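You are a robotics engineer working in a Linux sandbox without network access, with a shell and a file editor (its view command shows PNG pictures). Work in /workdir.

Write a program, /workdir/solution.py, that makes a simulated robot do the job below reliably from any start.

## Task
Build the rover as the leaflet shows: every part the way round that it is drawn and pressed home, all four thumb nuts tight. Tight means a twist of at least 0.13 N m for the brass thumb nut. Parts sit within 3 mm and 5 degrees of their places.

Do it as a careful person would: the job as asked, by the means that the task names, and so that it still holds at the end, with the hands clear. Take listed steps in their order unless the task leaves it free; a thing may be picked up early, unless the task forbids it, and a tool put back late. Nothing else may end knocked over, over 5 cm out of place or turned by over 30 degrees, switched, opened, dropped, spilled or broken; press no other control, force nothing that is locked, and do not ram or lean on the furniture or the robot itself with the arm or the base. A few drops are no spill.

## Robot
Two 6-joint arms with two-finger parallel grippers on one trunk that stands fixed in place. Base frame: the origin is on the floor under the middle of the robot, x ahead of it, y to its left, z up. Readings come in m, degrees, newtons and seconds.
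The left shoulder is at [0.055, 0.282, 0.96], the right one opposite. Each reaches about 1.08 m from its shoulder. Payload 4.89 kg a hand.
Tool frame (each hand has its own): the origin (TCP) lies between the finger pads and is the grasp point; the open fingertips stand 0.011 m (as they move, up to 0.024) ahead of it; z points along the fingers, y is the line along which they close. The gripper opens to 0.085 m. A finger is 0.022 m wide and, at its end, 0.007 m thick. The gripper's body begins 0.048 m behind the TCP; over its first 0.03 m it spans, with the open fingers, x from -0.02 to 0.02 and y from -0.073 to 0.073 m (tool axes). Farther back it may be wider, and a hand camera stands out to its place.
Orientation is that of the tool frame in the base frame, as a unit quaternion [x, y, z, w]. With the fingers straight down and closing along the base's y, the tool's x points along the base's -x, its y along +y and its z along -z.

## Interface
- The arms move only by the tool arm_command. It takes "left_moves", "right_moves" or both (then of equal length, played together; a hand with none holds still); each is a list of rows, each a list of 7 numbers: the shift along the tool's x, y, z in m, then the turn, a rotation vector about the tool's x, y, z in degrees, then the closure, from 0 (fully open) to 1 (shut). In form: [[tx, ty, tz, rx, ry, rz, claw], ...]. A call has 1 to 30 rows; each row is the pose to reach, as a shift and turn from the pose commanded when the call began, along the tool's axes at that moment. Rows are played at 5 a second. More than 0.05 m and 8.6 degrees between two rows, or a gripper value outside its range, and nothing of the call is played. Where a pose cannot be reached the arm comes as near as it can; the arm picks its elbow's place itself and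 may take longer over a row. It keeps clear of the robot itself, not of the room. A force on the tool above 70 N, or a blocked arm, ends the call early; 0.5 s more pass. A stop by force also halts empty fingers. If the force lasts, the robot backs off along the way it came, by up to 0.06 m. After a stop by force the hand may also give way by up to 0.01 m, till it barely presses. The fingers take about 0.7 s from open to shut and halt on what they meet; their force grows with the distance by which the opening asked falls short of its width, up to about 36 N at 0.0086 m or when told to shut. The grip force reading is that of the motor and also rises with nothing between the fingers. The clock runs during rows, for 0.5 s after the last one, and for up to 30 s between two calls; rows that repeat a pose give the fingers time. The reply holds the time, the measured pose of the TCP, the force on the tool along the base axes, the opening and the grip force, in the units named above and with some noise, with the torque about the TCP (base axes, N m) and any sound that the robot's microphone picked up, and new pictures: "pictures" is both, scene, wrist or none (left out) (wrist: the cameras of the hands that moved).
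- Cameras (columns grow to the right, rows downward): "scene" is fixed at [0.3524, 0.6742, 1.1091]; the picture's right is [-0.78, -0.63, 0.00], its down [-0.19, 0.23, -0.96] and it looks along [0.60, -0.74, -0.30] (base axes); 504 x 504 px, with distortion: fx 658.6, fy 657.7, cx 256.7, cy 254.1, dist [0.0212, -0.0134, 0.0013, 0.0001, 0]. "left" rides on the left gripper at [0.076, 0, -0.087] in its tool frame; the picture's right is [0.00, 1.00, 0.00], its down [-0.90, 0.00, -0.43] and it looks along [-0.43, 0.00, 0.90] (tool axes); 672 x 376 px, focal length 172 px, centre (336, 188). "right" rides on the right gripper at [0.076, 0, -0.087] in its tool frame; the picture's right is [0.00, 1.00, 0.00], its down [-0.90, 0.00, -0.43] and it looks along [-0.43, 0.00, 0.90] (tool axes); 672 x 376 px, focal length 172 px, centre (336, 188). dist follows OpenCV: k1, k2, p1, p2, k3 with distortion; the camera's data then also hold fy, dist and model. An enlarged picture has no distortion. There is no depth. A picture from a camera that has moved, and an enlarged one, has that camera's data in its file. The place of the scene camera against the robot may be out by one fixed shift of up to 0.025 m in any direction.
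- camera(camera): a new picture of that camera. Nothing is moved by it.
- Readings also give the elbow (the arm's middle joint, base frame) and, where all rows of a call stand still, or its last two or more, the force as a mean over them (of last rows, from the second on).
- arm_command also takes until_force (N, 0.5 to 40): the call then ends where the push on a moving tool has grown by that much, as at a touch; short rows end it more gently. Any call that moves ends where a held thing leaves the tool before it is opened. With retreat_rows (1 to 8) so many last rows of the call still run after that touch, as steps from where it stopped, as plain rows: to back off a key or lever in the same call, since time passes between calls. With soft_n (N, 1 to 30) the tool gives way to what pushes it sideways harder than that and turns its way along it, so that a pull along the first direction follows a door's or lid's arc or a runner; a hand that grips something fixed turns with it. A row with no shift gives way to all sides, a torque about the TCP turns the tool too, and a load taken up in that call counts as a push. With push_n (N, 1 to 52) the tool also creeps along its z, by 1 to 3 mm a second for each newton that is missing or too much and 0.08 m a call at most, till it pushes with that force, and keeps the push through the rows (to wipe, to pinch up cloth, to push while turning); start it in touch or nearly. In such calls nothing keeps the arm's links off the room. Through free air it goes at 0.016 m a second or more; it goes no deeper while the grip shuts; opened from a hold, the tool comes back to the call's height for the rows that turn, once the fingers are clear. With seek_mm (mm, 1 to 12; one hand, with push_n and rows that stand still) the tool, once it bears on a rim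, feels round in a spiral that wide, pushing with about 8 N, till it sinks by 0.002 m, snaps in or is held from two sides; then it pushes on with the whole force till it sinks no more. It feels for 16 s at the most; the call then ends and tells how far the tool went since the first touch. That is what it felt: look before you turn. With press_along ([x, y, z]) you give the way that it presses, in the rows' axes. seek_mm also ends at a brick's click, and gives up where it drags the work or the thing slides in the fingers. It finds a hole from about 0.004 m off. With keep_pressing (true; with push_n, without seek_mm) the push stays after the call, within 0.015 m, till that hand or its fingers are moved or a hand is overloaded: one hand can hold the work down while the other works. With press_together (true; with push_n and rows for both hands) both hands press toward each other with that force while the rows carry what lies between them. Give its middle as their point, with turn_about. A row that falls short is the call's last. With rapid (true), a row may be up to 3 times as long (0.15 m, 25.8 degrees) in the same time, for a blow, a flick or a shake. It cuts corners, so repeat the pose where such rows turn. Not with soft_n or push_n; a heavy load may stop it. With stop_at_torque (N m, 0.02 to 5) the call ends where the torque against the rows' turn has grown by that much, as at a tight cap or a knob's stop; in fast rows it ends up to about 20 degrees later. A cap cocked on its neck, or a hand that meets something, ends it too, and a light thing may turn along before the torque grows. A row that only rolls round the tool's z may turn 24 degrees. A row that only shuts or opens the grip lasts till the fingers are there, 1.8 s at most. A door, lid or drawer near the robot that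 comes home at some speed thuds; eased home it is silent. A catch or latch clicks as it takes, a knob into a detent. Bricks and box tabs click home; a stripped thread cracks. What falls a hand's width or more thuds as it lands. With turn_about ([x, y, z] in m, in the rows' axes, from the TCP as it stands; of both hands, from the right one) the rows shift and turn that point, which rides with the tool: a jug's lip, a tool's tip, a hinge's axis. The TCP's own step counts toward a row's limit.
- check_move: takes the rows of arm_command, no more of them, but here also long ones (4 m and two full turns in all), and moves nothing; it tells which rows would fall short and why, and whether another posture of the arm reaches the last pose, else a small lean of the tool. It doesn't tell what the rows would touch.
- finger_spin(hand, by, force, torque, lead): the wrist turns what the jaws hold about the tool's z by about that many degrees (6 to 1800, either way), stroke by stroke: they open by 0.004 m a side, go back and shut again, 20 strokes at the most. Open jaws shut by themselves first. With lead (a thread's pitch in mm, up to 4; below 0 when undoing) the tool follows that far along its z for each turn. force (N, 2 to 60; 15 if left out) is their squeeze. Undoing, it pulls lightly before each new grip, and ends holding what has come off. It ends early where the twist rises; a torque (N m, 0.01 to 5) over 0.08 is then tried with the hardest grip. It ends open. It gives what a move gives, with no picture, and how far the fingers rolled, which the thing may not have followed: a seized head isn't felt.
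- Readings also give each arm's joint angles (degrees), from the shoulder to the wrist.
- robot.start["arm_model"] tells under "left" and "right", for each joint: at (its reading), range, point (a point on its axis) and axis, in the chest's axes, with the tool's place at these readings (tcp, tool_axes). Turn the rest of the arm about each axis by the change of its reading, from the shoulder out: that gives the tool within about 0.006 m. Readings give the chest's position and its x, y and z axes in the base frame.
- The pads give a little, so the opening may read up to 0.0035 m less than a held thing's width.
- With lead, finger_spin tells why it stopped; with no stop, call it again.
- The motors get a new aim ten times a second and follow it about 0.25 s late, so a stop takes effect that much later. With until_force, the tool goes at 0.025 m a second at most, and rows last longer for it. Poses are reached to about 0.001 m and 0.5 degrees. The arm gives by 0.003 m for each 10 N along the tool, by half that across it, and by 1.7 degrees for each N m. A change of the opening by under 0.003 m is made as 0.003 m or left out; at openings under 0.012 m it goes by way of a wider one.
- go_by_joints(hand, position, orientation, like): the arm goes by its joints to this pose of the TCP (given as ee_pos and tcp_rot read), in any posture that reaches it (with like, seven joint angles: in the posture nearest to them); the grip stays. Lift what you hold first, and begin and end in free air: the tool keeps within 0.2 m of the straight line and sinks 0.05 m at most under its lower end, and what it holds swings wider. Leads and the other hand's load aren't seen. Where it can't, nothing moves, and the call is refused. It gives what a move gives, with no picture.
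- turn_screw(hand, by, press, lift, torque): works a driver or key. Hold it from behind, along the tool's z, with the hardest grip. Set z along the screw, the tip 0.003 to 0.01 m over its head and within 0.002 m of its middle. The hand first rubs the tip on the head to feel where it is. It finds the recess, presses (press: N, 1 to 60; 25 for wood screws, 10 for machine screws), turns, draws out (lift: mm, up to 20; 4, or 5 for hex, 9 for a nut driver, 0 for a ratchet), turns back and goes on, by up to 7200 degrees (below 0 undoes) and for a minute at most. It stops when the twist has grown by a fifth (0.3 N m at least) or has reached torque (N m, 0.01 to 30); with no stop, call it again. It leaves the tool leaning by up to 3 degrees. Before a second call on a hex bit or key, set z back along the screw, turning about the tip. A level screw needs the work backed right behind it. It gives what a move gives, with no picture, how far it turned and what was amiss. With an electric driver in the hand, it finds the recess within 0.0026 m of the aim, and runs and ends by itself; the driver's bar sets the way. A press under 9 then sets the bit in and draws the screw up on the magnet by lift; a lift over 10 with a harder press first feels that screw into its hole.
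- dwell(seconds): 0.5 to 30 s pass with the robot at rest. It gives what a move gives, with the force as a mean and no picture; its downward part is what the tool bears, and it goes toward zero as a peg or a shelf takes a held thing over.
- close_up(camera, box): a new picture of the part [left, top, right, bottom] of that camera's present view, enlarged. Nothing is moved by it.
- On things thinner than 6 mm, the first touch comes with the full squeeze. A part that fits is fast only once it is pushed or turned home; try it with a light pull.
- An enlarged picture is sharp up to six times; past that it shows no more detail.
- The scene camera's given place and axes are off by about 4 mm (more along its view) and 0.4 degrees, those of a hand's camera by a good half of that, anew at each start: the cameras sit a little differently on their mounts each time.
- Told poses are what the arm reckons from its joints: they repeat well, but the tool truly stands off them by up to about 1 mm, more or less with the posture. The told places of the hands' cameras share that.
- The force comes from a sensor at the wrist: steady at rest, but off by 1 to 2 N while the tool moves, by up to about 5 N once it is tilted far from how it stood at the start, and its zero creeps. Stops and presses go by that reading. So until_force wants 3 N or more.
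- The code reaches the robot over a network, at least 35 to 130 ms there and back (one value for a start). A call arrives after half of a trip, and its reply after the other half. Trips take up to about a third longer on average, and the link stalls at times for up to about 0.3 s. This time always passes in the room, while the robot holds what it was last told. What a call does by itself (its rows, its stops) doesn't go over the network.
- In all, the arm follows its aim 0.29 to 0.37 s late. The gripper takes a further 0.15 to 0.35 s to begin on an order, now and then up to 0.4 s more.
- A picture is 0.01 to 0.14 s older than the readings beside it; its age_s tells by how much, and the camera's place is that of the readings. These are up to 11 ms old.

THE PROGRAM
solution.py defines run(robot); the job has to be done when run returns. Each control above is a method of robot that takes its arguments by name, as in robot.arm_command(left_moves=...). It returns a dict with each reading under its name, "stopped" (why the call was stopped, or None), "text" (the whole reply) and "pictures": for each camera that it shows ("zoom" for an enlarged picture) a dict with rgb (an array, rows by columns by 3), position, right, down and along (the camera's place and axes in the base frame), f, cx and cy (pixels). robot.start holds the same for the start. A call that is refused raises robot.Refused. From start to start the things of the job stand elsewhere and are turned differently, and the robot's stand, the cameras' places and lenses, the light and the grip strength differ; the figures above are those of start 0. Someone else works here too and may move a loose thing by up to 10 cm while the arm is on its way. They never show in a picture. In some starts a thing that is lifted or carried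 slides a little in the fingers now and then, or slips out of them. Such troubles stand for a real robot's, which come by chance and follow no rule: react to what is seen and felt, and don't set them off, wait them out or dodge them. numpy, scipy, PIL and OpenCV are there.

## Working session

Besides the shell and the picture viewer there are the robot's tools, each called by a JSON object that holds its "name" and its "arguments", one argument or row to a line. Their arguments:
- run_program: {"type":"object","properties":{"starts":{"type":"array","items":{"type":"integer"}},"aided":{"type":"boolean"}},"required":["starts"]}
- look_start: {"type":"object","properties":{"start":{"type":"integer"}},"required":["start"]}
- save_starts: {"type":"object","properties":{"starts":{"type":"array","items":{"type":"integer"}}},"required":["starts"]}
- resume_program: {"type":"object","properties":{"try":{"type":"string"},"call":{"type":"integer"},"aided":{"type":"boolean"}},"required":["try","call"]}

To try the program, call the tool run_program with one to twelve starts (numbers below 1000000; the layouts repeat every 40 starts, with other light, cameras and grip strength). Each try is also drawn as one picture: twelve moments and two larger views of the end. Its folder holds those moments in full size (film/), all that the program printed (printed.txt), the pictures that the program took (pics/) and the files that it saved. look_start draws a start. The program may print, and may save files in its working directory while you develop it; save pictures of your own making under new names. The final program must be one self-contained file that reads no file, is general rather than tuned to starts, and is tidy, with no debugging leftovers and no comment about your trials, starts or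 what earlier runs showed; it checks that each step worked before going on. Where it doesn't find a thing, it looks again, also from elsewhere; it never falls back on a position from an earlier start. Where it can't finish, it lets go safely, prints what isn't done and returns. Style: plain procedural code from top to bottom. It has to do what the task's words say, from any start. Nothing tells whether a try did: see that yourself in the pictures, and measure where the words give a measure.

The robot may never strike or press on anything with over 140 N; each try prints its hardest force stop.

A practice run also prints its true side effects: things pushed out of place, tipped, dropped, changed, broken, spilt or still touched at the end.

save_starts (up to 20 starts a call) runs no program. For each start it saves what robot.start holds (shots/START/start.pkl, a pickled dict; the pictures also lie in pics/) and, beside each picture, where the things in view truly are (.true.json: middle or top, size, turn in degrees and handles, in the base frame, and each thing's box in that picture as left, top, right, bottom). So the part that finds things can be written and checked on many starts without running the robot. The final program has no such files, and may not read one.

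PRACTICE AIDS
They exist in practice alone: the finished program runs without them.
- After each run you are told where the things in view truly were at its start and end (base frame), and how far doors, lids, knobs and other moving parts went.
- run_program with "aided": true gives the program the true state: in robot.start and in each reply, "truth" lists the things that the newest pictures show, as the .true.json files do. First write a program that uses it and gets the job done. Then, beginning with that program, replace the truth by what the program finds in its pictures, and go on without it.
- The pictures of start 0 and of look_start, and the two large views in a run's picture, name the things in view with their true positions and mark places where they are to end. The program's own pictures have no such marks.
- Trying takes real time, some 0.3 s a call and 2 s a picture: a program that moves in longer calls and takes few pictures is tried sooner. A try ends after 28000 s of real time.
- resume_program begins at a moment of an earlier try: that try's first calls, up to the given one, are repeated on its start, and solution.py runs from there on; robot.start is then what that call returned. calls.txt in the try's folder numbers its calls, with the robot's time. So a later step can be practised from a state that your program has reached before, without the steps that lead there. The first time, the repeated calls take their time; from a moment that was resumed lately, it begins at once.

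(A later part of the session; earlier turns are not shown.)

```bash
cd /workdir; cat src/f_planning.py src/g_motion.py
```

```text
# ---------------------------------------------------------------- room to move

GROUND_CORNER, GROUND_CELLS = np.array([0.35, -0.65]), np.array([950, 1300])
MARGINS = np.array([0, 1.5, 3, 5, 8, 12], np.float32)


def cells(points):
    index = np.clip(np.rint((points[..., :2] - GROUND_CORNER) / MM).astype(int), 0, GROUND_CELLS - 1)
    return index[..., 0], index[..., 1]


def ground_of(things):
    """Height maps of the table with these things on it, widened by each margin and by the size of the arm's joints."""
    heights = np.full(GROUND_CELLS, TABLE, np.float32)
    for thing in things:
        for solid in moved(SHAPES[thing["kind"]], thing["pose"]):
            (x0, x1), (y0, y1) = cells(np.array([solid["corners"].min(0), solid["corners"].max(0)]))
            spots = np.mgrid[x0 : x1 + 1, y0 : y1 + 1].transpose(1, 2, 0) * MM + GROUND_CORNER
            upward = solid["normals"][:, 2] + 1e-9
            levels = (solid["offsets"] - spots @ solid["normals"][:, :2].T) / upward
            top, bottom = levels[..., upward > 0].min(-1), levels[..., upward < 0].max(-1)
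            window = heights[x0 : x1 + 1, y0 : y1 + 1]
            np.maximum(window, np.where(top >= bottom, top, 0), out=window)
    discs = [(np.hypot(*np.mgrid[-int(r) : int(r) + 1, -int(r) : int(r) + 1]) <= r).astype(np.uint8) for r in MARGINS]
    return np.stack([cv2.dilate(heights, disc) for disc in discs + [np.ones((101, 101), np.uint8)]], -1)


def clearance(ground, poses, points, upward=1.0):
    """For each pose, the least room (mm, up to the last margin) round these points; room under them counts upward times."""
    rooms = np.full(len(poses), MARGINS[-1])
    for first in range(0, len(poses), 500):
        spots = apply(poses[first : first + 500], points)
        x, y = cells(spots)
        near = np.nonzero(spots[..., 2] - ground[x, y, -2] < MARGINS[-1] * MM)
        over = (spots[near][:, 2:] - ground[x[near], y[near], :-1]) / MM
        np.minimum.at(rooms, first + near[0], np.minimum(upward * over, MARGINS).max(1))
    return rooms


@functools.cache
def gripper_points(width, gap):
    """Points on the fingertips and on the rest of the gripper, opened by a gap on either side of a width (mm)."""
    opening = min(round(width + 2 * gap), 85)
    solids = moved(gripper_shape(opening), shift(0, 0, (fingertip(width) - fingertip(opening)) * MM))
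    tips = skin(solids[:4], 3 * MM)
    rest = np.vstack([skin(solids[2:-5], 7 * MM), skin(solids[-5:], 12 * MM)])
    return tips[tips[:, 2] > (fingertip(width) - 24) * MM], rest[rest[:, 2] < (fingertip(width) - 24) * MM]


def crowding(ground, tools, width, gap=2.5):
    """How cramped the gripper is at each pose; infinite where it would touch something."""
    tips, rest = gripper_points(width, gap)
    room = clearance(ground, tools, tips, 2.0)
    cost = np.where(room > 1.2, 3 / np.maximum(room, 1), np.inf)
    room = clearance(ground, tools[cost < np.inf], rest)
    cost[cost < np.inf] += np.where(room > 3.5, 8 / np.maximum(room, 1), np.inf)
    return cost


def strain(ground, hand, tools, limit=0.803, roll=168):
    """How awkward each pose is for an arm; infinite where it is out of reach or the wrist would touch something."""
    arm = posture(hand, tools)
    joints = arm["joints"]
    free = (joints[..., 2] - ground[(*cells(joints), -1)] > 0.065).all(-1) & (SIDE[hand] * joints[..., 1].T > -0.3).all(0).T
    able = free & (arm["stretch"] < limit) & (arm["stretch"] > 0.25) & (abs(arm["yaw"]) < 62) & (abs(arm["roll"]) < roll)
    cost = (np.maximum(arm["stretch"] - 0.74, 0) / 0.06) ** 2 + 0.5 * (arm["roll"] / 160) ** 2
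    return np.where(able, cost, np.inf)


# ---------------------------------------------------------------- choosing grasps

# Per kind: the axis that the fingers close along, the width there and the middle of the hold (mm).
GRIPS = {
    "chassis": [(X, 32, (0, -12, 20)), (Y, 54, (0, -26, 20))],
    "bumper": [(Y, 15, (0, 0, 6)), (Z, 18, (0, 0, 3)), (Z, 18, (14, 0, 3)), (Z, 18, (-14, 0, 3))],
    "battery": [(X, 26, (0, 0, 8.5)), (Z, 17, (0, 0, 8.5)), (Y, 48, (0, 0, 8.5))],
    "red motor": [(X, 19, (0, 6, 11)), (X, 19, (0, 22, 11)), (Z, 22.5, (0, 8, 11)), (Y, 66, (0, 0, 11))],
    "wheel": [(X, 56, (0, 0, 0))],
    "spacer": [(X, 12.9, (0, 0, 0)), (X, 12.9, (0, 0, 8)), (X, 12.9, (0, 0, -8))],
    "deck": [(X, 17.4, (0, -2, 9)), (Y, 45.4, (0, -6, 9))],
    "nut": [(X, 19.8, (0, 0, 6.7))],
    "board": [(X, 42.2, (0, -2, 4)), (Y, 59, (0, -0.5, 2))],
    "lamp": [(X, 17.8, (0, 0, 6))],
    "sensor": [(X, 44.8, (0, -3, 14)), (Y, 13.5, (0, 1.5, 14))],
}
GRIPS["blue motor"] = GRIPS["red motor"]
# Per kind: the axes that may point up while it is put down to be taken anew.
RESTS = {"bumper": [Y, X, -X], "spacer": [Z, Y], "nut": [Z, Y], "lamp": [Y], "wheel": [Y, -Z], "sensor": [-Y, Y]}
RESTS.update({kind: [Z, X, -X] for kind in ("battery", "red motor", "blue motor")})
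REGRASP = 6.0


def twins(kind, pose):
    """The poses at which a part looks and fits the same as at this one, beginning with its x axis level."""
    if kind not in ROUND:
        return [pose, pose @ turn(Z, 180)] if kind == "bumper" else [pose]
    pose = pose @ turn(Z, heading(pose[2, :2]) + 90) if abs(pose[2, 2]) < 0.999 else pose
    ends = [pose, pose @ turn(X, 180)] if kind == "spacer" else [pose]
    return [end @ turn(Z, roll) for end in ends for roll in range(0, 360, 15)]


@functools.cache
def grasps_for(kind):
    """Ways to hold a part: tool poses in its frame, widths (mm) and how poor each hold is."""
    surface = skin(SHAPES[kind], 1.5 * MM)
    poses, widths, costs = [], [], []
    for axis, width, middle in GRIPS[kind]:
        second_best = 2.0 * (kind not in ("chassis", "bumper") and width != GRIPS[kind][0][1])
        tip, base = fingertip(width), shift(*np.array(middle) * MM) @ swing(Y, axis)
        points = apply(inv(base), surface) / MM
        points = points[norm(points) < 70]
        beyond = abs(points[:, 1]) - width / 2
        faces = [(abs(beyond) < 0.8) & (side * points[:, 1] > 0) & (norm(points[:, ::2]) < 11) for side in (-1, 1)]
        for tilt, aside, depth in itertools.product(range(0, 360, 15), (-6, 0, 6), (1.5, 3, 4.5, 7, 10)):
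            local = turn(Y, tilt) @ shift(aside * MM, 0, (depth - tip) * MM)
            x, _, z = abs(apply(inv(local), points * MM).T[0]) / MM, *apply(inv(local), points * MM).T[1:] / MM
            fingers = (x < 12) & ((beyond < 11) & (z < tip + 1.2) | (beyond < 17) & (z < tip - 5))
            links = (x < 19) & (beyond < 37) & (z < tip - 37)
            touched = (beyond > 0.8) & (fingers | links) | (x < 40) & (z < -44)
            cover = min(((x < 10.5) & (z < tip - 0.5))[face].mean() for face in faces)
            if cover > 0.35 and not touched.any():
                poses += [base @ local, base @ local @ turn(Z, 180)]
                widths += [width] * 2
                costs += [second_best + 3 * (1 - cover) ** 2 + abs(aside) / 15 + norm(np.array(middle) - middle_of(kind) / MM) / 40] * 2
    return np.array(poses), np.array(widths), np.array(costs)


def hold_costs(kind, poses, ground, leaning):
    """The cost of each grasp with each hand for a part at each pose; leaning is the tool's tilt that costs one."""
    grasps, widths, _ = grasps_for(kind)
    tools = np.array(poses)[:, None] @ grasps
    tilt = angle(tools[..., :3, 2], -Z)
    costs = np.full((2, *tilt.shape), np.inf)
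    fair = (tilt < 61) & (abs(tools[..., 2, 1]) < 0.6)
    for index, hand in enumerate(HANDS):
        raised = strain(ground, hand, shift(0, 0, 0.04) @ tools[fair], 0.812) < np.inf
        costs[index][fair] = np.where(raised, strain(ground, hand, tools[fair]), np.inf)
    for width in set(widths):
        these = (costs.min(0) < np.inf) & (widths == width)
        costs[:, these] += crowding(ground, tools[these], width)
    return (costs + (tilt / leaning) ** 2 + 3 * abs(tools[..., 2, 1])).transpose(1, 0, 2)


def way_stations(kind, things, ground):
    """Poses at which a part can be put down on free and level places, to be taken anew."""
    trays = [thing["pose"][:3, 3] for thing in things if "tray" in thing["kind"]]
    grid = level_grid(np.mean(trays, 0), (0.13, 0.38), 0.01).reshape(-1, 3)
    bumpy = cv2.Laplacian(ground[..., 0], cv2.CV_32F) != 0
    low, tall = (cv2.distanceTransform(np.uint8(~taken), cv2.DIST_L2, 3)[cells(grid)] * MM for taken in (bumpy, ground[..., 0] > 0.765))
    room = np.minimum(low - size_of(kind), 0.025) + 0.3 * np.minimum(tall, 0.12) - 0.1 * np.maximum(grid[:, 0] - 0.7, 0)
    room[(low < size_of(kind) + 0.005) | (ground[(*cells(grid), 0)] > TABLE + 0.006)] = -np.inf
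    poses = []
    for side in (-0.2, 0.2, 0, -0.1, 0.1):
        spot = grid[np.argmax(room - 0.25 * abs(grid[:, 1] - side))]
        if room.max() > -np.inf:
            for up, yaw in itertools.product(RESTS.get(kind, [Z]), range(0, 360, 30)):
                rest = turn(Z, yaw) @ swing(up, Z)
                middle = apply(rest, middle_of(kind))
                poses.append(shift(*spot[:2] - middle[:2], floor_at(things, spot) - foot(kind, rest)) @ rest)
        room[norm(grid - spot) < 0.08] = -np.inf
    return poses


def next_move(thing, goals, things, dearness=0.0):
    """The first pick and place on the easiest way to take a thing to one of the goals, or None."""
    kind = thing["kind"]
    others = [other for other in things if other is not thing]
    ground = ground_of(others)
    grasps, widths, poor = grasps_for(kind)
    starts = twins(kind, thing["pose"])
    taking = hold_costs(kind, starts, ground, 45) + poor
    leaving = hold_costs(kind, goals, ground, 30) + np.reshape(dearness, (-1, 1, 1))
    if kind == "nut":
        leaving[:, :, (norm(grasps[:, :2, 3]) > 0.1 * MM) | (grasps[:, 2, 2] > 0)] = np.inf
    targets = list(goals)
    if (taking.min(0) + leaving.min(0)).min() > 2 * REGRASP and kind != "chassis":
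        stations = way_stations(kind, others, ground)
        holding = hold_costs(kind, stations, ground, 45) if stations else leaving[:0]
        direct = leaving
        for _ in range(3):
            onward = (holding + poor + leaving.min(0)).min((1, 2))
            leaving = np.vstack([direct, holding + onward[:, None, None] + REGRASP])
        targets += stations
    total = taking.min(0) + leaving.min(0)
    hand, grasp = np.unravel_index(total.argmin(), total.shape)
    if total[hand, grasp] == np.inf:
        return None
    target = leaving[:, hand, grasp].argmin()
    return {
        "hand": HANDS[hand],
        "from": starts[taking[:, hand, grasp].argmin()],
        "to": targets[target],
        "goal": target if target < len(goals) else None,
        "grasp": grasps[grasp],
        "width": widths[grasp],
        "cost": total[hand, grasp],
    }


# ---------------------------------------------------------------- the rover, as the leaflet has it


def seat(x, y, z, spin=np.eye(4)):
    return shift(x * MM, y * MM, z * MM) @ spin


# Per step: the kind of part, its seats in the chassis' frame, and how deep (mm) it goes into them.
STEPS = [
    ("battery", [seat(0, -26, 17)], 6),
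    ("bumper", [seat(0, 76, 24)], 6),
    ("red motor", [seat(41, -26, 17)], 6),
    ("blue motor", [seat(-41, -26, 17)], 6),
    ("wheel", [seat(side * 66, -6, 28, turn(Y, side * 90)) for side in (-1, 1)], 11),
    ("spacer", [seat(x, y, 31) for x, y in POSTS], 36),
    ("deck", [seat(0, -8, 45)], 8),
    ("nut", [seat(x, y, 48) for x, y in POSTS], 5),
    ("board", [seat(0, -14, 59)], 10),
    ("sensor", [seat(0, 62, 56)], 7),
    ("lamp", [seat(0, -72, 55)], 6),
]


def building_sites(chassis, things):
    """Poses for the chassis that leave room for the wheels and put it in easy reach, with their costs."""
    ground = ground_of([thing for thing in things if thing is not chassis])
    middle = np.mean([thing["pose"][:3, 3] for thing in things if "tray" in thing["kind"]], 0)
    poses = [shift(*spot) @ turn(Z, yaw) for spot in level_grid(middle, (0.12, 0.08), 0.01).reshape(-1, 3) for yaw in range(-180, 1, 15)]
    poses = np.array([chassis["pose"]] + poses)
    footprint = np.vstack([level_grid([0, 0, 0.008], (0.054, 0.088), 0.006), ]).reshape(-1, 3)
    footprint = np.vstack([footprint, level_grid([0, -0.006, 0.004], (0.096, 0.03), 0.006).reshape(-1, 3)])
    room = clearance(ground, poses, footprint, 20.0)
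    costs = np.where(room > 1, 12 / np.maximum(room, 1), np.inf)
    costs += np.maximum(middle[0] - 0.15 - apply(poses, footprint)[..., 0].min(1), 0) / 0.01
    costs += np.maximum(poses[:, 0, 3] - middle[0] + 0.02, 0) / 0.05
    for x, y in POSTS:
        tools = tool_down(0) + np.zeros((len(poses), 1, 1))
        tools[:, :3, 3] = apply(poses, np.array([x, y, 100]) * MM)
        left, right = (np.minimum(strain(ground, hand, tools), 3) for hand in HANDS)
        costs += 0.15 * left + 0.35 * right + 2 * (np.minimum(left, right) > 1)
    costs += np.maximum(-poses[:, 0, 1], 0) * 10
    costs[1:] += 1
    best = np.argsort(costs)[:60]
    return list(poses[best]), costs[best]


# ---------------------------------------------------------------- moving the arms

NOW = {}  # the robot and its latest readings
CLAW = {hand: 0.0 for hand in HANDS}
HELD = {hand: None for hand in HANDS}  # the part in each hand, with its pose in the tool's frame
GAINS = {hand: np.zeros(3, np.float32) for hand in HANDS}
THINGS = []  # all that is known to be on the table; the chassis stands for the rover as far as it is built
PARKING = {hand: placed(tool_down(0), [0.5, 0.45 * SIDE[hand], 1.05]) for hand in HANDS}
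STILL = np.eye(4)


class Trouble(Exception):
    """An attempt that went wrong."""


def ask(control, **arguments):
    reply = getattr(NOW["robot"], control)(**arguments)
    NOW.update(reply)
    return reply


def tool(hand):
    pose = shift(*NOW[hand + "_ee_pos"])
    pose[:3, :3] = Rotation.from_quat(NOW[hand + "_tcp_rot"]).as_matrix()
    return pose


def opening(hand):
    return NOW[hand + "_opening"] / MM


def rows(hand, steps):
    return {hand + "_moves": [[*step[:3, 3].tolist(), *rotvec(step).tolist(), CLAW[hand]] for step in steps]}


def act(hand, steps, **options):
    """Plays steps that are given in the tool's frame; returns why they were stopped, if they were."""
    return ask("arm_command", pictures="none", **rows(hand, steps), **options)["stopped"]


def play(paths, **options):
    """Moves hands together through their lists of poses; returns why they were stopped, if they were."""
    count = max(len(path) for path in paths.values())
    paths = {hand: [tool(hand), *path, *path[-1:] * (count - len(path))] for hand, path in paths.items()}
    for first in range(0, count, 30):
        moves = {}
        for hand, path in paths.items():
            moves.update(rows(hand, inv(path[first]) @ np.array(path[first + 1 : first + 31])))
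        if ask("arm_command", pictures="none", **moves, **options)["stopped"]:
            break
    return NOW["stopped"]


def grip(hand, width):
    """Sets the fingers to a width in mm; zero shuts them with full force."""
    CLAW[hand] = closure(width)
    act(hand, [STILL])


def sweep(hand, start, end, step, degrees=8.0, eased=False):
    """Poses on the straight way to the end, with the wrist rolling the way round that it can."""
    change = inv(start) @ end
    tip = swing(Z, change[:3, 2])
    twist = heading((inv(tip) @ change)[:3, 0])
    twist += 360 * round((posture(hand, end)["roll"] - posture(hand, start)["roll"] - twist) / 360)
    length = max(norm(change[:3, 3]) / step, np.hypot(norm(rotvec(tip)), twist) / degrees)
    shares = np.linspace(0, 1, int(np.ceil(length * (1.5 if eased else 1) + 0.01)) + 1)[1:]
    shares = shares**2 * (3 - 2 * shares) if eased else shares
    return [placed(start @ turn(rotvec(tip), s) @ turn(Z, twist * s), apply(start, s * change[:3, 3])) for s in shares]


def outer_points(hand):
    """Points that bound the gripper and what it holds."""
    points = [solid["corners"] for solid in gripper_shape(85) + gripper_shape(0)[:2]]
    if HELD[hand]:
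        points.append(apply(HELD[hand]["pose"], corners_of(HELD[hand]["kind"])))
    return np.vstack(points)


def airspace():
    """Height maps of what the arms must pass over on their way: the leaflet, and all else up to the tallest thing."""
    tops = [apply(thing["pose"], corners_of(thing["kind"]))[:, 2].max() for thing in THINGS if thing["kind"] != "leaflet"]
    return NOW["leaflet"], max([TABLE + 0.06, *tops]) + 0.015


def aloft(hand, tools):
    """Whether the arm can take each of these poses, well clear of all things."""
    ground, roof = airspace()
    spots = apply(np.array(tools), outer_points(hand))
    clear = (spots[..., 2] > np.maximum(ground[(*cells(spots), -1)] - 0.04, roof)).all(1)
    return clear & (strain(ground, hand, np.array(tools), 0.812, 176) < np.inf)


def route(hand, goal):
    """Rapid rows to a pose: up, across at a safe height and down."""
    start = tool(hand)
    shoulder = np.array([0.06, 0.42 * SIDE[hand], 0])
    for rise, reach in sorted(itertools.product(np.arange(0.8, 1.15, 0.01), np.arange(1.1, 0.6, -0.03)), key=lambda p: p[0] - p[1]):
        ends = []
        for pose in (start, goal):
            out = (pose[:3, 3] - shoulder) * [1, 1, 0]
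            ends.append(placed(pose, shoulder + unit(out) * min(norm(out), reach) + Z * max(pose[2, 3], rise)))
        if aloft(hand, ends).all() and aloft(hand, sweep(hand, *ends, 0.04, 15)).all():
            break
    else:
        raise Trouble("no clear way for the arm")
    path = []
    for a, b, step in ((start, ends[0], 0.04), (*ends, 0.12), (ends[1], goal, 0.04)):
        if abs(a - b).max() > 1e-4:
            path += sweep(hand, a, b, step, 24, eased=True)
    return path + [goal]


def travel(**goals):
    """Takes hands to poses through free air; a hand that has no pose gets out of the way."""
    for hand in HANDS:
        if hand not in goals and norm((tool(hand) - PARKING[hand])[:3, 3]) > 0.03:
            goals[hand] = PARKING[hand]
    stopped = play({hand: route(hand, goal) for hand, goal in goals.items()}, rapid=True)
    if stopped or any(norm((tool(hand) - goal)[:3, 3]) > 0.012 for hand, goal in goals.items()):
        raise Trouble("the arm did not get there")


def glide(hand, goal, step=0.02, **options):
    """A short, straight move."""
    return play({hand: sweep(hand, tool(hand), goal, step)}, **options)


def creep(hand, goal, way=Z):
    """Comes to a pose from the same side each time, so that the play in the joints drops out."""
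    aside = unit(np.cross(Z, goal[:3, 3] - [0.06, 0.42 * SIDE[hand], 0]))
    for _ in range(3):
        if norm((tool(hand) - goal)[:3, 3]) < 0.35 * MM and norm(rotvec(inv(tool(hand)) @ goal)) < 0.6:
            break
        poses = [shift(*share * (0.008 * way + 0.003 * aside)) @ goal for share in (1, 0.5, 0)]
        play({hand: sweep(hand, tool(hand), poses[0], 0.03) + poses[1:]})
        note("   creep", ps(placed(tool(hand) @ inv(goal), (tool(hand) - goal)[:3, 3])))  #D


# ---------------------------------------------------------------- looking


def picture_of(hand, box):
    """An enlarged picture of a part of a hand camera's view."""
    shot = NOW["robot"].close_up(camera=hand, box=[float(side) for side in box])["pictures"]["zoom"]
    camera = shift(*shot["position"])
    camera[:3, :3] = Rotation.from_matrix(np.stack([shot["right"], shot["down"], shot["along"]], 1)).as_matrix()
    return {
        "hand": hand,
        "camera": camera,
        "f": shot["f"],
        "centre": np.array([shot["cx"], shot["cy"]]),
        "rgb": balanced(cv2.GaussianBlur(shot["rgb"].astype(np.float32), (0, 0), 0.7), GAINS[hand]),
        "blockers": [(gripper_shape(round(opening(hand))), tool(hand))],
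    }


def snap(hand, point, radius):
    """An enlarged picture of what lies within a radius of a point."""
    seen = apply(inv(tool(hand) @ MOUNT), point)
    whole = np.array([336, 188])
    half = whole * np.clip(172 * radius / seen[2] / 188, 1 / 6, 1)
    middle = np.clip(whole + 172 * seen[:2] / seen[2], half, 2 * whole - half)
    return picture_of(hand, [*middle - half, *middle + half])


def panorama(hand):
    """Four enlarged pictures of the view above the fingers, joined into one."""
    def joined(a, b, axis):
        gain = np.sqrt(np.median((a.take(-1, axis) + 1) / (b.take(0, axis) + 1)))
        return np.concatenate([a / gain, b * gain], axis)

    tiles = [picture_of(hand, [u, v, u + 192, v + 107]) for v in (0, 107) for u in (144, 336)]
    a, b, c, d = (tile["rgb"] for tile in tiles)
    return {**tiles[0], "rgb": joined(joined(a, b, 1), joined(c, d, 1), 0)}


def views_of(hand, point, radius, count, distance=0.2):
    """Pictures of a place from several sides."""
    toward = heading(point - [0.06, 0.42 * SIDE[hand], 0])
    tools = np.array([tool_down(yaw, lean, toward) for lean in (0, 12, 24, 36) for yaw in range(0, 360, 15)])
    tools = np.array([placed(pose, point - apply(pose @ MOUNT, far * Z)) for far in (distance, distance + 0.05) for pose in tools])
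    sights, rolls = (tools @ MOUNT)[:, :3, 2], posture(hand, tools)["roll"]
    costs = np.where(aloft(hand, tools), strain(NOW["leaflet"], hand, tools), np.inf) + angle(tools[:, :3, 2], -Z) / 30
    costs += np.maximum(angle(sights, -Z) - 35, 0) / 10 + (norm(tools[:, :3, 3] - point) - distance) / 0.03
    if costs.min() == np.inf:
        raise Trouble("the place is out of reach")
    CLAW[hand] = CLAW[hand] if HELD[hand] else 0.0
    pictures = []
    for _ in range(count):
        best = np.argmin(costs + abs(rolls - posture(hand, tool(hand))["roll"]) / 200)
        costs += np.maximum(44 - angle(sights, sights[best]), 0) / 6
        travel(**{hand: tools[best]})
        pictures.append(snap(hand, point, radius))
    return pictures
```

```bash
cd /workdir; cat src/h_survey.py src/i_handling.py src/j_job.py; cat dev/wrap.py dev/build.py
```

```text
# ---------------------------------------------------------------- keeping track of the things

LOOSE = {kind: COUNT[kind] for kind in LOOKS if kind not in LEVEL}  # how many of each kind are still to be built in


def of_kind(kind):
    return [thing for thing in THINGS if thing["kind"] == kind]


def rover():
    return of_kind("chassis")[0]


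def centre(thing):
    return apply(thing["pose"], middle_of(thing["kind"]))


def besides(thing):
    return [other for other in THINGS if other is not thing]


def bench_middle():
    return np.mean([thing["pose"][:3, 3] for thing in THINGS if "tray" in thing["kind"]], 0)


def behind(pictures, things):
    """The pictures, with these things counted among what may hide others."""
    return [{**picture, "blockers": picture["blockers"] + [(SHAPES[t["kind"]], t["pose"]) for t in things]} for picture in pictures]


def neighbours(thing):
    """The things near enough to hide some of a thing."""
    near = [t for t in besides(thing) if norm(centre(t) - centre(thing)) < size_of(t["kind"]) + size_of(thing["kind"]) + 0.02]
    return [t for t in near if t["kind"] != "leaflet"]


def find_fixtures():
    """Finds the trays, the leaflet and the chassis from high up."""
    area = np.array([0.78, 0, 0.75]), np.array([0.3, 0.5])
    for x, y in ((0.7, 0.2), (0.62, 0.16), (0.74, 0.25)):
        travel(**{hand: placed(tool_down(0, 15), [x, y * SIDE[hand], 1.12]) for hand in HANDS})
        pictures = [picture_of(hand, [112, 0, 560, 251]) for hand in HANDS]
        for hand, picture in zip(HANDS, pictures):
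            gains = balance(picture)
            GAINS[hand] += gains
            picture["rgb"] = balanced(picture["rgb"], gains)
        found = discover("tan tray", pictures, area, [], 1)
        if found:
            found.append(find_leaflet(found[0]["pose"], pictures))
            NOW["leaflet"] = ground_of(found[1:])
            for kind in ("white tray", "chassis"):
                found += discover(kind, pictures, area, found, 1)
        if len(found) == 4:
            THINGS[:] = found
            return
    raise Trouble("the trays and the chassis were not found")


def calibrate_camera(hand):
    """Finds how a camera sits on its mount, from views of the chassis all round."""
    pictures = views_of(hand, centre(rover()), 0.1, 3, 0.22)
    rover()["pose"] = settle_on("chassis", rover()["pose"], pictures[:1])["pose"]
    calibrate(hand, rover(), pictures)
    scores = [agreement(SHAPES["chassis"], rover()["pose"], [picture]) for picture in pictures]
    note("calibrated", hand, ps(CORRECTION[hand]), ps(rover()["pose"]), np.round(scores, 2))  #D
    if min(scores) < max(SURE["chassis"], 0.5 * max(scores)):
        CORRECTION[hand] = np.eye(4)
        raise Trouble("the chassis was not where it had been")


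def station(hand, point, yaw):
    """A pose that has the camera as near over a point as the arm can."""
    for back in np.arange(0, 0.3, 0.005):
        pose = tool_down(yaw, min(12, 240 * back))
        pose = placed(pose, point - back * X - apply(pose, MOUNT[:3, 3]))
        if aloft(hand, [pose])[0] and posture(hand, pose)["stretch"] < 0.8:
            break
    return pose


def take_stock(offset=0.0):
    """Looks over the whole bench and lists the loose parts anew."""
    CLAW.update(left=0.0, right=0.0)
    middle, pictures = bench_middle(), []
    for y in (-0.15, 0, 0.15):
        spots = {hand: np.array([middle[0] + offset, middle[1] + y + SIDE[hand] * (0.25 + abs(offset) / 2), 1.07]) for hand in HANDS}
        travel(**{hand: station(hand, spots[hand], -90 * SIDE[hand]) for hand in HANDS})
        pictures += [panorama(hand) for hand in HANDS]
    THINGS[:] = [thing for thing in THINGS if thing["kind"] in LEVEL]
    for thing in THINGS:
        if "tray" in thing["kind"]:
            thing["pose"] = fit(SHAPES[thing["kind"]], thing["pose"], showing(pictures, centre(thing)), (8, 5, 3, 1.5), FLAT)
    area = middle + 0.015 * Z, np.array([0.22, 0.48]) + abs(offset)
    for kind, count in LOOSE.items():
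        THINGS.extend(discover(kind, pictures, area, THINGS, count) if count else [])
    note("stock", *["%s %.0f" % (t["kind"][:3], 100 * t["score"]) for t in THINGS])  #D


def levelled(pose):
    """The pose, set exactly level if one of its axes is nearly upright."""
    up = max((sign * axis for axis in pose[:3, :3].T for sign in (-1, 1)), key=lambda axis: axis[2])
    return placed(swing(up, Z) @ pose, pose[:3, 3]) if angle(up, Z) < 3 else pose


def examine(thing):
    """Looks at a thing from two sides and puts its pose right."""
    kind, point = thing["kind"], centre(thing)
    hand = "left" if point[1] > 0 else "right"
    pictures = behind(views_of(hand, point, size_of(kind) + 0.025, 2, max(0.2, 2.2 * size_of(kind))), neighbours(thing))
    found = [settle_on(kind, thing["pose"], pictures, besides(thing))]
    if kind in ("nut", "bumper") or found[0]["score"] < 2 * SURE[kind]:
        found += discover(kind, pictures, (point, 0.03), besides(thing), 1)
    best = max(found, key=lambda candidate: candidate["score"])
    note("examine", kind, ps(thing["pose"]), "->", ps(best["pose"]), np.round([f["score"] for f in found], 2))  #D
    keep("examine", kind, pictures, best["pose"])  #D
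    if best["score"] < SURE[kind]:
        raise Trouble(f"the {kind} is not where it was")
    thing.update(pose=levelled(best["pose"]), score=best["score"])


# ---------------------------------------------------------------- handling the parts

HOVER = 0.035


def way_out(pose):
    """The most upward direction in which the fingers slide off what they hold."""
    return unit(Z - pose[:3, 1] * pose[2, 1])


def raised(pose, height=HOVER):
    return shift(*height * way_out(pose)) @ pose


def loose_width(pose, width, things):
    """How wide the fingers can stand round a width at a pose, among things."""
    ground = ground_of(things)
    return min(85, width + 2 * next((gap for gap in (7, 4.5) if crowding(ground, pose[None], width, gap)[0] < 4), 2.5))


def pick(thing, move):
    """Takes a thing as planned, after a last look from just above it."""
    hand, kind, grasp, width = move["hand"], thing["kind"], move["grasp"], move["width"]
    loose = loose_width(move["from"] @ grasp, width, THINGS)
    CLAW[hand] = closure(loose)
    travel(**{hand: raised(move["from"] @ grasp)})
    pictures = behind([snap(hand, centre(thing), size_of(kind) + 0.01)], neighbours(thing))
    pose = fit(SHAPES[kind], move["from"], pictures, (2.5, 1.5, 1), (1.5, 1.5, 0.4, 0.1, 0.1, 1))
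    score = agreement(SHAPES[kind], pose, pictures)
    note("pick", kind, hand, "width", width, loose, "last look", ps(shift(*(pose - move["from"])[:3, 3])), "%.2f" % score)  #D
    keep("pick", kind, pictures, pose)  #D
    if score < 0.7 * SURE[kind]:
        raise Trouble(f"the {kind} is not where it was")
    goal = pose @ grasp
    if loose < width + 8 or kind == "nut":
        creep(hand, raised(goal, 0.025), way_out(goal))
    play({hand: sweep(hand, tool(hand), raised(goal, 0.022), 0.005) + sweep(hand, raised(goal, 0.022), goal, 0.005)}, until_force=6)
    if norm((tool(hand) - goal)[:3, 3]) < 2.5 * MM:
        grip(hand, 0)
    off = inv(tool(hand)) @ goal
    note("gripped", ps(off), opening(hand))  #D
    if not (CLAW[hand] == 1 and -3.5 < opening(hand) - width < 2.5):
        grip(hand, max(loose, min(opening(hand) + 4, 85)))
        glide(hand, raised(tool(hand)))
        raise Trouble(f"the fingers missed the {kind}")
    THINGS[:] = besides(thing)
    in_hand = shift(off[0, 3], 0, off[2, 3]) @ turn(Y, rotvec(off)[1]) @ inv(grasp)
    HELD[hand] = {"kind": kind, "pose": in_hand, "width": opening(hand)}
    glide(hand, shift(0, 0, HOVER) @ tool(hand), 0.012)


def held_pose(hand):
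    return tool(hand) @ HELD[hand]["pose"]


def check_hold(hand, others=()):
    """Looks how the part sits in the fingers."""
    load = HELD[hand]
    if opening(hand) < load["width"] - 4:
        HELD[hand] = None
        raise Trouble(f"the {load['kind']} slipped out of the fingers")
    solids = SHAPES[load["kind"]]
    pictures = behind([snap(hand, apply(held_pose(hand), middle_of(load["kind"])), 0.8 * size_of(load["kind"]) + 0.005)], others)
    pose = fit(solids, held_pose(hand), pictures, (2, 1.2, 0.7), (1.5, 0.7, 0.3, 0.5, 1.5, 0.5), tool(hand))
    score = agreement(solids, pose, pictures)
    note("hold", load["kind"], ps(shift(*(inv(tool(hand)) @ pose - load["pose"])[:3, 3]) @ placed(inv(tool(hand)) @ pose @ inv(load["pose"]), 0)), "%.2f" % score)  #D
    keep("hold", load["kind"], pictures, pose, prior=held_pose(hand), tool=tool(hand))  #D
    load["pose"] = inv(tool(hand)) @ pose
    return pictures


def release(hand):
    """Opens the fingers and lifts them off; returns the thing as it was left."""
    thing = {"kind": HELD[hand]["kind"], "pose": held_pose(hand), "score": 1.0}
    grip(hand, loose_width(tool(hand), round(opening(hand)), THINGS + [thing]))
    HELD[hand] = None
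    glide(hand, raised(tool(hand), 0.045), 0.012)
    return thing


def put_down(hand, goal):
    """Sets the held part down at a pose."""
    travel(**{hand: raised(goal @ inv(HELD[hand]["pose"]), 0.025)})
    check_hold(hand)
    target = goal @ inv(HELD[hand]["pose"])
    path = sweep(hand, tool(hand), raised(target, 0.018), 0.005, 2) + sweep(hand, raised(target, 0.018), raised(target, 0.003), 0.005)
    play({hand: path + sweep(hand, path[-1], raised(target, -0.0015), 0.0015)}, until_force=8)
    note("put down", ps(shift(*(held_pose(hand) - goal)[:3, 3])))  #D
    THINGS.append(release(hand))


def find_rover(hand, point, reaches, others=()):
    """Puts the rover's pose right from where the hand is."""
    pictures = behind([snap(hand, point, 0.06)], [{"kind": HELD[hand]["kind"], "pose": held_pose(hand)}] if HELD[hand] else others)
    pose = fit(SHAPES["chassis"], rover()["pose"], pictures, reaches, (5, 5, 0.7, 0.15, 0.15, 3))
    score = agreement(SHAPES["chassis"], pose, pictures)
    note("rover", ps(pose), "%.2f" % score)  #D
    keep("rover", "chassis", pictures, pose, prior=rover()["pose"])  #D
    if score < 0.05:
        raise Trouble("the rover is not where it was")
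    rover()["pose"] = placed(turn(Z, heading(pose[:3, 0])), pose[:3, 3])


def short_of(hand, goal, seat):
    """Where the held part is from its goal, along the seat's axes in mm."""
    return (rover()["pose"] @ seat)[:3, :3].T @ (held_pose(hand) - rover()["pose"] @ goal)[:3, 3] / MM


def press(hand, way, force, rows=6, **options):
    """Pushes against a direction with a force."""
    return act(hand, [STILL] * rows, push_n=force, press_along=(-way @ tool(hand)[:3, :3]).tolist(), **options)


def line_up(hand, goal, seat, gap):
    """The tool's pose that has the held part so far out of its seat."""
    return rover()["pose"] @ shift(*gap * seat[:3, 2]) @ goal @ inv(HELD[hand]["pose"])


def bring_to(hand, goal, seat, gap):
    """Carries the held part to a gap before its seat, looking at the rover before it comes near."""
    top = apply(rover()["pose"], corners_of("chassis"))[:, 2].max()
    low = line_up(hand, goal, seat, gap)
    travel(**{hand: shift(0, 0, max(0.015, top + 0.012 - foot(HELD[hand]["kind"], low @ HELD[hand]["pose"]))) @ low})
    check_hold(hand)
    find_rover(hand, apply(rover()["pose"], seat[:3, 3]), (6, 3, 1.5, 1))
    low = line_up(hand, goal, seat, gap)
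    over = placed(low, [*low[:2, 3], tool(hand)[2, 3]])
    play({hand: sweep(hand, tool(hand), over, 0.01, 3) + sweep(hand, over, low, 0.015)})


def aim(hand, goal, seat, gap):
    """Lines the held part up with its seat, by a look at both."""
    check_hold(hand, [rover()])
    find_rover(hand, apply(rover()["pose"], seat[:3, 3]), (1.5, 1))
    creep(hand, line_up(hand, goal, seat, gap), (rover()["pose"] @ seat)[:3, 2])
    note("lined up", short_of(hand, goal, seat))  #D


def slide_in(hand, goal, seat, depth):
    """Feels the held part into its seat, as far as it goes lightly."""
    kind, gap = HELD[hand]["kind"], (depth + 5) * MM
    bring_to(hand, goal, seat, gap)
    for _ in range(3):
        aim(hand, goal, seat, gap)
        way = (rover()["pose"] @ seat)[:3, 2]
        glide(hand, shift(*-way * min(gap + 0.5 * MM, 0.016)) @ tool(hand), 0.003, until_force=12)
        if kind == "wheel":
            find_rover(hand, apply(rover()["pose"], seat[:3, 3]), (10, 6, 3, 1.5, 1))
        note("went in", short_of(hand, goal, seat), NOW[hand + "_wrist_force"])  #D
        if short_of(hand, goal, seat)[2] > depth - 2.5 and kind != "wheel":
            press(hand, way, 10, seek_mm=3)
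            note("sought", short_of(hand, goal, seat), NOW[hand + "_wrist_force"])  #D
        left = short_of(hand, goal, seat)[2]
        if left <= depth - 2.5:
            if left > 5 and kind != "wheel":
                glide(hand, shift(*-way * (left + 0.5) * MM) @ tool(hand), 0.005, until_force=12)
            return way
        glide(hand, line_up(hand, goal, seat, gap))
    raise Trouble(f"the {kind} did not go in")


def easiest(poses, width):
    """The hand and the pose, among these, that are the least awkward."""
    poses, ground = np.array(poses), ground_of(THINGS)
    room = crowding(ground, shift(0, 0, 0.004) @ poses, width, 0)
    costs = [strain(ground, hand, poses) + np.minimum(room, 20) + norm((tool(hand) - poses[0])[:3, 3]) * 3 for hand in HANDS]
    rolls = [abs(posture(hand, poses)["roll"] - posture(hand, tool(hand))["roll"]) / 200 for hand in HANDS]
    hand, index = np.unravel_index(np.argmin(np.add(costs, rolls)), (2, len(poses)))
    note("easiest", HANDS[hand], room[index], costs[hand][index])  #D
    return HANDS[hand], poses[index]


def fingertips_at(points):
    """Tool poses in the rover's frame that put the fingertips on one point or two (mm), and their opening."""
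    first, last = np.array(points[0], float), np.array(points[-1], float)
    width = max(0, round(norm(first - last) - 7))
    poses = [swing(Y, first - last) @ tool_down(yaw) for yaw in (0, 180)] if width else [tool_down(yaw) for yaw in range(0, 360, 30)]
    return [shift(*(first + last) / 2 * MM) @ pose @ shift(0, 0, -fingertip(width) * MM) for pose in poses], width


def push_home(points):
    """Presses on the rover with the fingertips; a second point keeps it from tipping."""
    poses, width = fingertips_at(points)
    hand, pose = easiest(rover()["pose"] @ np.array(poses), width)
    CLAW[hand] = closure(width)
    travel(**{hand: shift(0, 0, 0.025) @ pose})
    glide(hand, shift(0, 0, 0.003) @ pose, 0.008)
    for force in (10, 20, 30, 40):  #D
        press(hand, Z, force)  #D
        note("push", force, ps(placed(tool(hand) @ inv(pose), (tool(hand) - pose)[:3, 3])))  #D
    press(hand, Z, 50)
    note("pushed", ps(placed(tool(hand) @ inv(pose), (tool(hand) - pose)[:3, 3])))  #D
    glide(hand, shift(0, 0, 0.06) @ tool(hand))
    return hand


def pinch_home(seat):
    """Squeezes a wheel onto its motor, with one finger on the hub and one behind the motor."""
    side = np.sign(seat[0, 3])
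    poses = [shift(side * 0.056, -0.006, (24.5 + fingertip(45)) * MM) @ tool_down(yaw) for yaw in (-90, 90)]
    hand, pose = easiest(rover()["pose"] @ np.array(poses), 56)
    CLAW[hand] = closure(57)
    travel(**{hand: shift(0, 0, 0.045) @ pose})
    find_rover(hand, apply(rover()["pose"], seat[:3, 3]), (3, 1.5, 1))
    glide(hand, pose, 0.005, until_force=8)
    note("pinch at", ps(placed(tool(hand) @ inv(pose), (tool(hand) - pose)[:3, 3])))  #D
    grip(hand, 0)
    note("pinched", opening(hand), NOW[hand + "_gripper_force"])  #D
    act(hand, [STILL] * 5)  #D
    note("pinched", opening(hand), NOW[hand + "_gripper_force"])  #D
    grip(hand, 55)
    glide(hand, shift(0, 0, 0.05) @ tool(hand), 0.012)
    return hand


def screw_on(hand, goal, seat):
    """Sets the held nut on its post and turns it down tight."""
    gap = 0.010
    bring_to(hand, goal, seat, gap)
    aim(hand, goal, seat, gap)
    glide(hand, shift(0, 0, -0.008) @ tool(hand), 0.002, until_force=8)
    note("nut on", short_of(hand, goal, seat), NOW[hand + "_wrist_force"], ps(HELD[hand]["pose"]))  #D
    mark("nut on", hand=hand, goal=goal, seat=seat)  #D
    raise Trouble("stop")


def check_seated(hand, kind, seat):
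    """How far (mm) a part stands out of its seat, by a look."""
    point = apply(rover()["pose"] @ seat, middle_of(kind))
    find_rover(hand, point, (3, 1.5, 1), [{"kind": kind, "pose": rover()["pose"] @ seat}])
    pictures = behind([snap(hand, point, size_of(kind))], [rover()])
    home = rover()["pose"] @ seat
    pose = fit(SHAPES[kind], home, pictures, (3, 1.5, 1), (0.2, 0.2, 3, 2, 2, 0.5), home)
    note("seated", ps(inv(home) @ pose), "%.2f" % agreement(SHAPES[kind], pose, pictures))  #D
    keep("seated", kind, pictures, pose, prior=home)  #D


# Where fingertips press a part home (mm, in the rover's frame).
PUSH_POINTS = {
    "battery": [(0, -26, 34)],
    "bumper": [(0, 73, 36), (0, -19, 34)],
    "red motor": [(38, -18, 39.5)],
    "blue motor": [(-38, -18, 39.5)],
    "board": [(0, -8, 61.5)],
    "sensor": [(0, 58, 80), (0, -34, 70.6)],
    "lamp": [(0, -72, 75.6)],
}


def fit_part(hand, goal, seat, depth):
    """Puts the held part into its seat and presses it home."""
    kind = HELD[hand]["kind"]
    if kind == "nut":
        screw_on(hand, goal, seat)
    else:
        way = slide_in(hand, goal, seat, depth)
        if kind in PUSH_POINTS and len(PUSH_POINTS[kind]) == 1:
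            press(hand, way, 35)
        snapped = "snap" in NOW["text"]
        note("pressed", short_of(hand, goal, seat), NOW[hand + "_wrist_force"])  #D
        release(hand)
        check_seated(hand, kind, seat)  #D
        if kind == "wheel":
            hand = pinch_home(seat)
        elif kind in PUSH_POINTS and not snapped:
            hand = push_home(PUSH_POINTS[kind])
    check_seated(hand, kind, seat)


# ---------------------------------------------------------------- the job

BUILT = []  # kind and seat of each part that is in the rover


def add_to_rover(kind, seat):
    BUILT.append((kind, seat))
    LOOSE[kind] -= 1
    SHAPES["chassis"] = chassis_shape() + [solid for kind, seat in BUILT for solid in moved(SHAPES[kind], seat)]
    corners_of.cache_clear()


def place_chassis():
    chassis = rover()
    examine(chassis)
    sites, costs = building_sites(chassis, THINGS)
    move = next_move(chassis, sites, THINGS, costs)
    note("site", costs[:3], ps(move["to"]), move["cost"])  #D
    if abs(move["to"] - chassis["pose"]).max() > 1e-6:
        pick(chassis, move)
        put_down(move["hand"], move["to"])


def build(kind, seats, depth):
    """Takes one part of a kind to one of the seats; returns which."""
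    thing = of_kind(kind)[0]
    for _ in range(4):
        examine(thing)
        goals = [(index, twin) for index, seat in enumerate(seats) for twin in twins(kind, rover()["pose"] @ seat)]
        move = next_move(thing, [goal for _, goal in goals], THINGS)
        note("plan", move["hand"], "%.1f" % move["cost"], move["goal"], "tilts", [round(angle((move[k] @ move["grasp"])[:3, 2], -Z)) for k in ("from", "to")], ps(move["grasp"]))  #D
        pick(thing, move)
        if move["goal"] is not None:
            index = goals[move["goal"]][0]
            mark("held", hand=move["hand"], goal=inv(rover()["pose"]) @ move["to"], seat=seats[index], depth=depth)  #D
            fit_part(move["hand"], inv(rover()["pose"]) @ move["to"], seats[index], depth)
            return seats[index]
        put_down(move["hand"], move["to"])
        thing = THINGS[-1]
        mark("staged")  #D
    raise Trouble("no way")


def run(robot):
    NOW.update(robot.start, robot=robot, leaflet=ground_of([]))
    if not THINGS:
        find_fixtures()
        for hand in HANDS:
            calibrate_camera(hand)
        take_stock()
        mark("stock")  #D
    NOW["leaflet"] = ground_of(of_kind("leaflet"))
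    if not BUILT and not rover().get("placed"):
        place_chassis()
        rover()["placed"] = True
        mark("chassis")  #D
    for kind, seats, depth in STEPS:
        while LOOSE[kind]:
            free = [seat for seat in seats if not any(k == kind and abs(s - seat).max() < 1e-6 for k, s in BUILT)]
            add_to_rover(kind, build(kind, free, depth))
            mark(kind)  #D


# ================= development only
import time, pickle, base64, traceback, warnings
warnings.filterwarnings('ignore',message='Gimbal')
np.set_printoptions(suppress=True,precision=2,linewidth=200)
DEV={'calls':CALLS0,'pics':[],'keep':[],'log':open('log.txt','w'),'t0':time.time()}
def ps(T): return '%s %s'%(np.round(T[:3,3]*1e3,1),np.round(Rotation.from_matrix(T[:3,:3]).as_euler('ZXY',degrees=True),1))
def note(*a):
    print('%4.0f c%d'%(NOW.get('t',0),DEV['calls']),*a,file=DEV['log'],flush=True)
def keep(tag,kind,pictures,pose,**kw):
    small=[{**{k:v for k,v in p.items() if k not in('rgb','blockers')},'jpg':cv2.imencode('.png',np.clip(p['rgb'],0,255).astype(np.uint8))[1],'open':round(opening(p['hand']))} for p in pictures]
    with open('keep.pkl','ab') as f: pickle.dump(dict(tag=tag,kind=kind,pictures=small,pose=pose,call=DEV['calls'],built=list(BUILT),things=[dict(t) for t in THINGS],held={h:dict(v) if v else None for h,v in HELD.items()},corr=dict(CORRECTION),**kw),f)
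def mark(name,**kw):
    if RESYNC:
        for h in HANDS:
            if norm((tool(h)-PARKING[h])[:3,3])>0.03: ask('go_by_joints',hand=h,position=list(NOW[h+'_ee_pos']),orientation=list(NOW[h+'_tcp_rot']),like=list(NOW[h+'_joint angles']))
    state=dict(things=THINGS,built=BUILT,claw=CLAW,held=HELD,gains=GAINS,corr=CORRECTION,extra=kw)
    pickle.dump(state,open('state_%d.pkl'%DEV['calls'],'wb')); note('=== MARK',name,'cpu %.0f real %.0f'%(time.process_time(),time.time()-DEV['t0']))
class Spy:
    def __init__(s,r): s.r=r; s.start=r.start; s.Refused=r.Refused
    def __getattr__(s,n):
        def call(**k):
            try: o=getattr(s.r,n)(**k)
            except Exception as e: note('REFUSED',n,e); raise
            DEV['calls']+=1
            if n not in('close_up','check_move','camera'):
                hs=[h for h in HANDS if h+'_moves' in k or k.get('hand')==h]
                extra=[l for l in o['text'].split('\n') if l and not l.startswith(('t:','left_','right_','chest','left joints','right joints'))]
                if n=='go_by_joints': return o
                if extra or o['stopped'] or n!='arm_command' or len(k)>len(hs)+1+('rapid' in k):
                    print('%4.0f c%d   >'%(o['t'],DEV['calls']),n[:6],{a:(len(b) if 'moves' in a else np.round(b,2).tolist() if a=='press_along' else b) for a,b in k.items() if a!='pictures'},*['F%s T%s o%.1f'%(o[h+'_wrist_force'],o[h+'_torque'],o[h+'_opening']*1e3) for h in hs],' | '.join(extra),file=DEV['log'],flush=True)
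            return o
        return call
real_run=run
def run(robot):
    extra={}
    if STATE:
        s=pickle.loads(base64.b64decode(STATE)); THINGS[:]=s['things']; CLAW.update(s['claw']); HELD.update(s['held']); GAINS.update(s['gains']); CORRECTION.update(s['corr']); extra=s['extra']
        for k,t in s['built']: add_to_rover(k,t)
    try:
        if 'experiment' in globals():
            NOW.update(robot.start,robot=Spy(robot),leaflet=ground_of(of_kind('leaflet'))); experiment(**extra)
        else: real_run(Spy(robot))
    except Exception:
        note(traceback.format_exc()); print(traceback.format_exc()[-300:])
    note('END cpu %.0f real %.0f'%(time.process_time(),time.time()-DEV['t0']))
"""build.py final | dev [state.pkl [experiment.py]]"""
import sys,glob,base64,re
src=''.join(open(f).read() for f in sorted(glob.glob('/workdir/src/*.py')))
if sys.argv[1]=='final':
    src=''.join(l for l in src.splitlines(True) if not l.rstrip().endswith('#D'))
else:
    st=sys.argv[2] if len(sys.argv)>2 and sys.argv[2]!='-' else None
    src+='\nSTATE=%r\nCALLS0=%d\n'%(base64.b64encode(open(st,'rb').read()).decode() if st else '',int(re.search(r'state_(\d+)',st).group(1)) if st else 0)
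    src+='RESYNC=%r\n'%(sys.argv[1]=='sync')+open('/workdir/dev/wrap.py').read()
    if len(sys.argv)>3: src+='\n'+open(sys.argv[3]).read()
compile(src,'solution.py','exec')
open('/workdir/solution.py','w').write(src)
```

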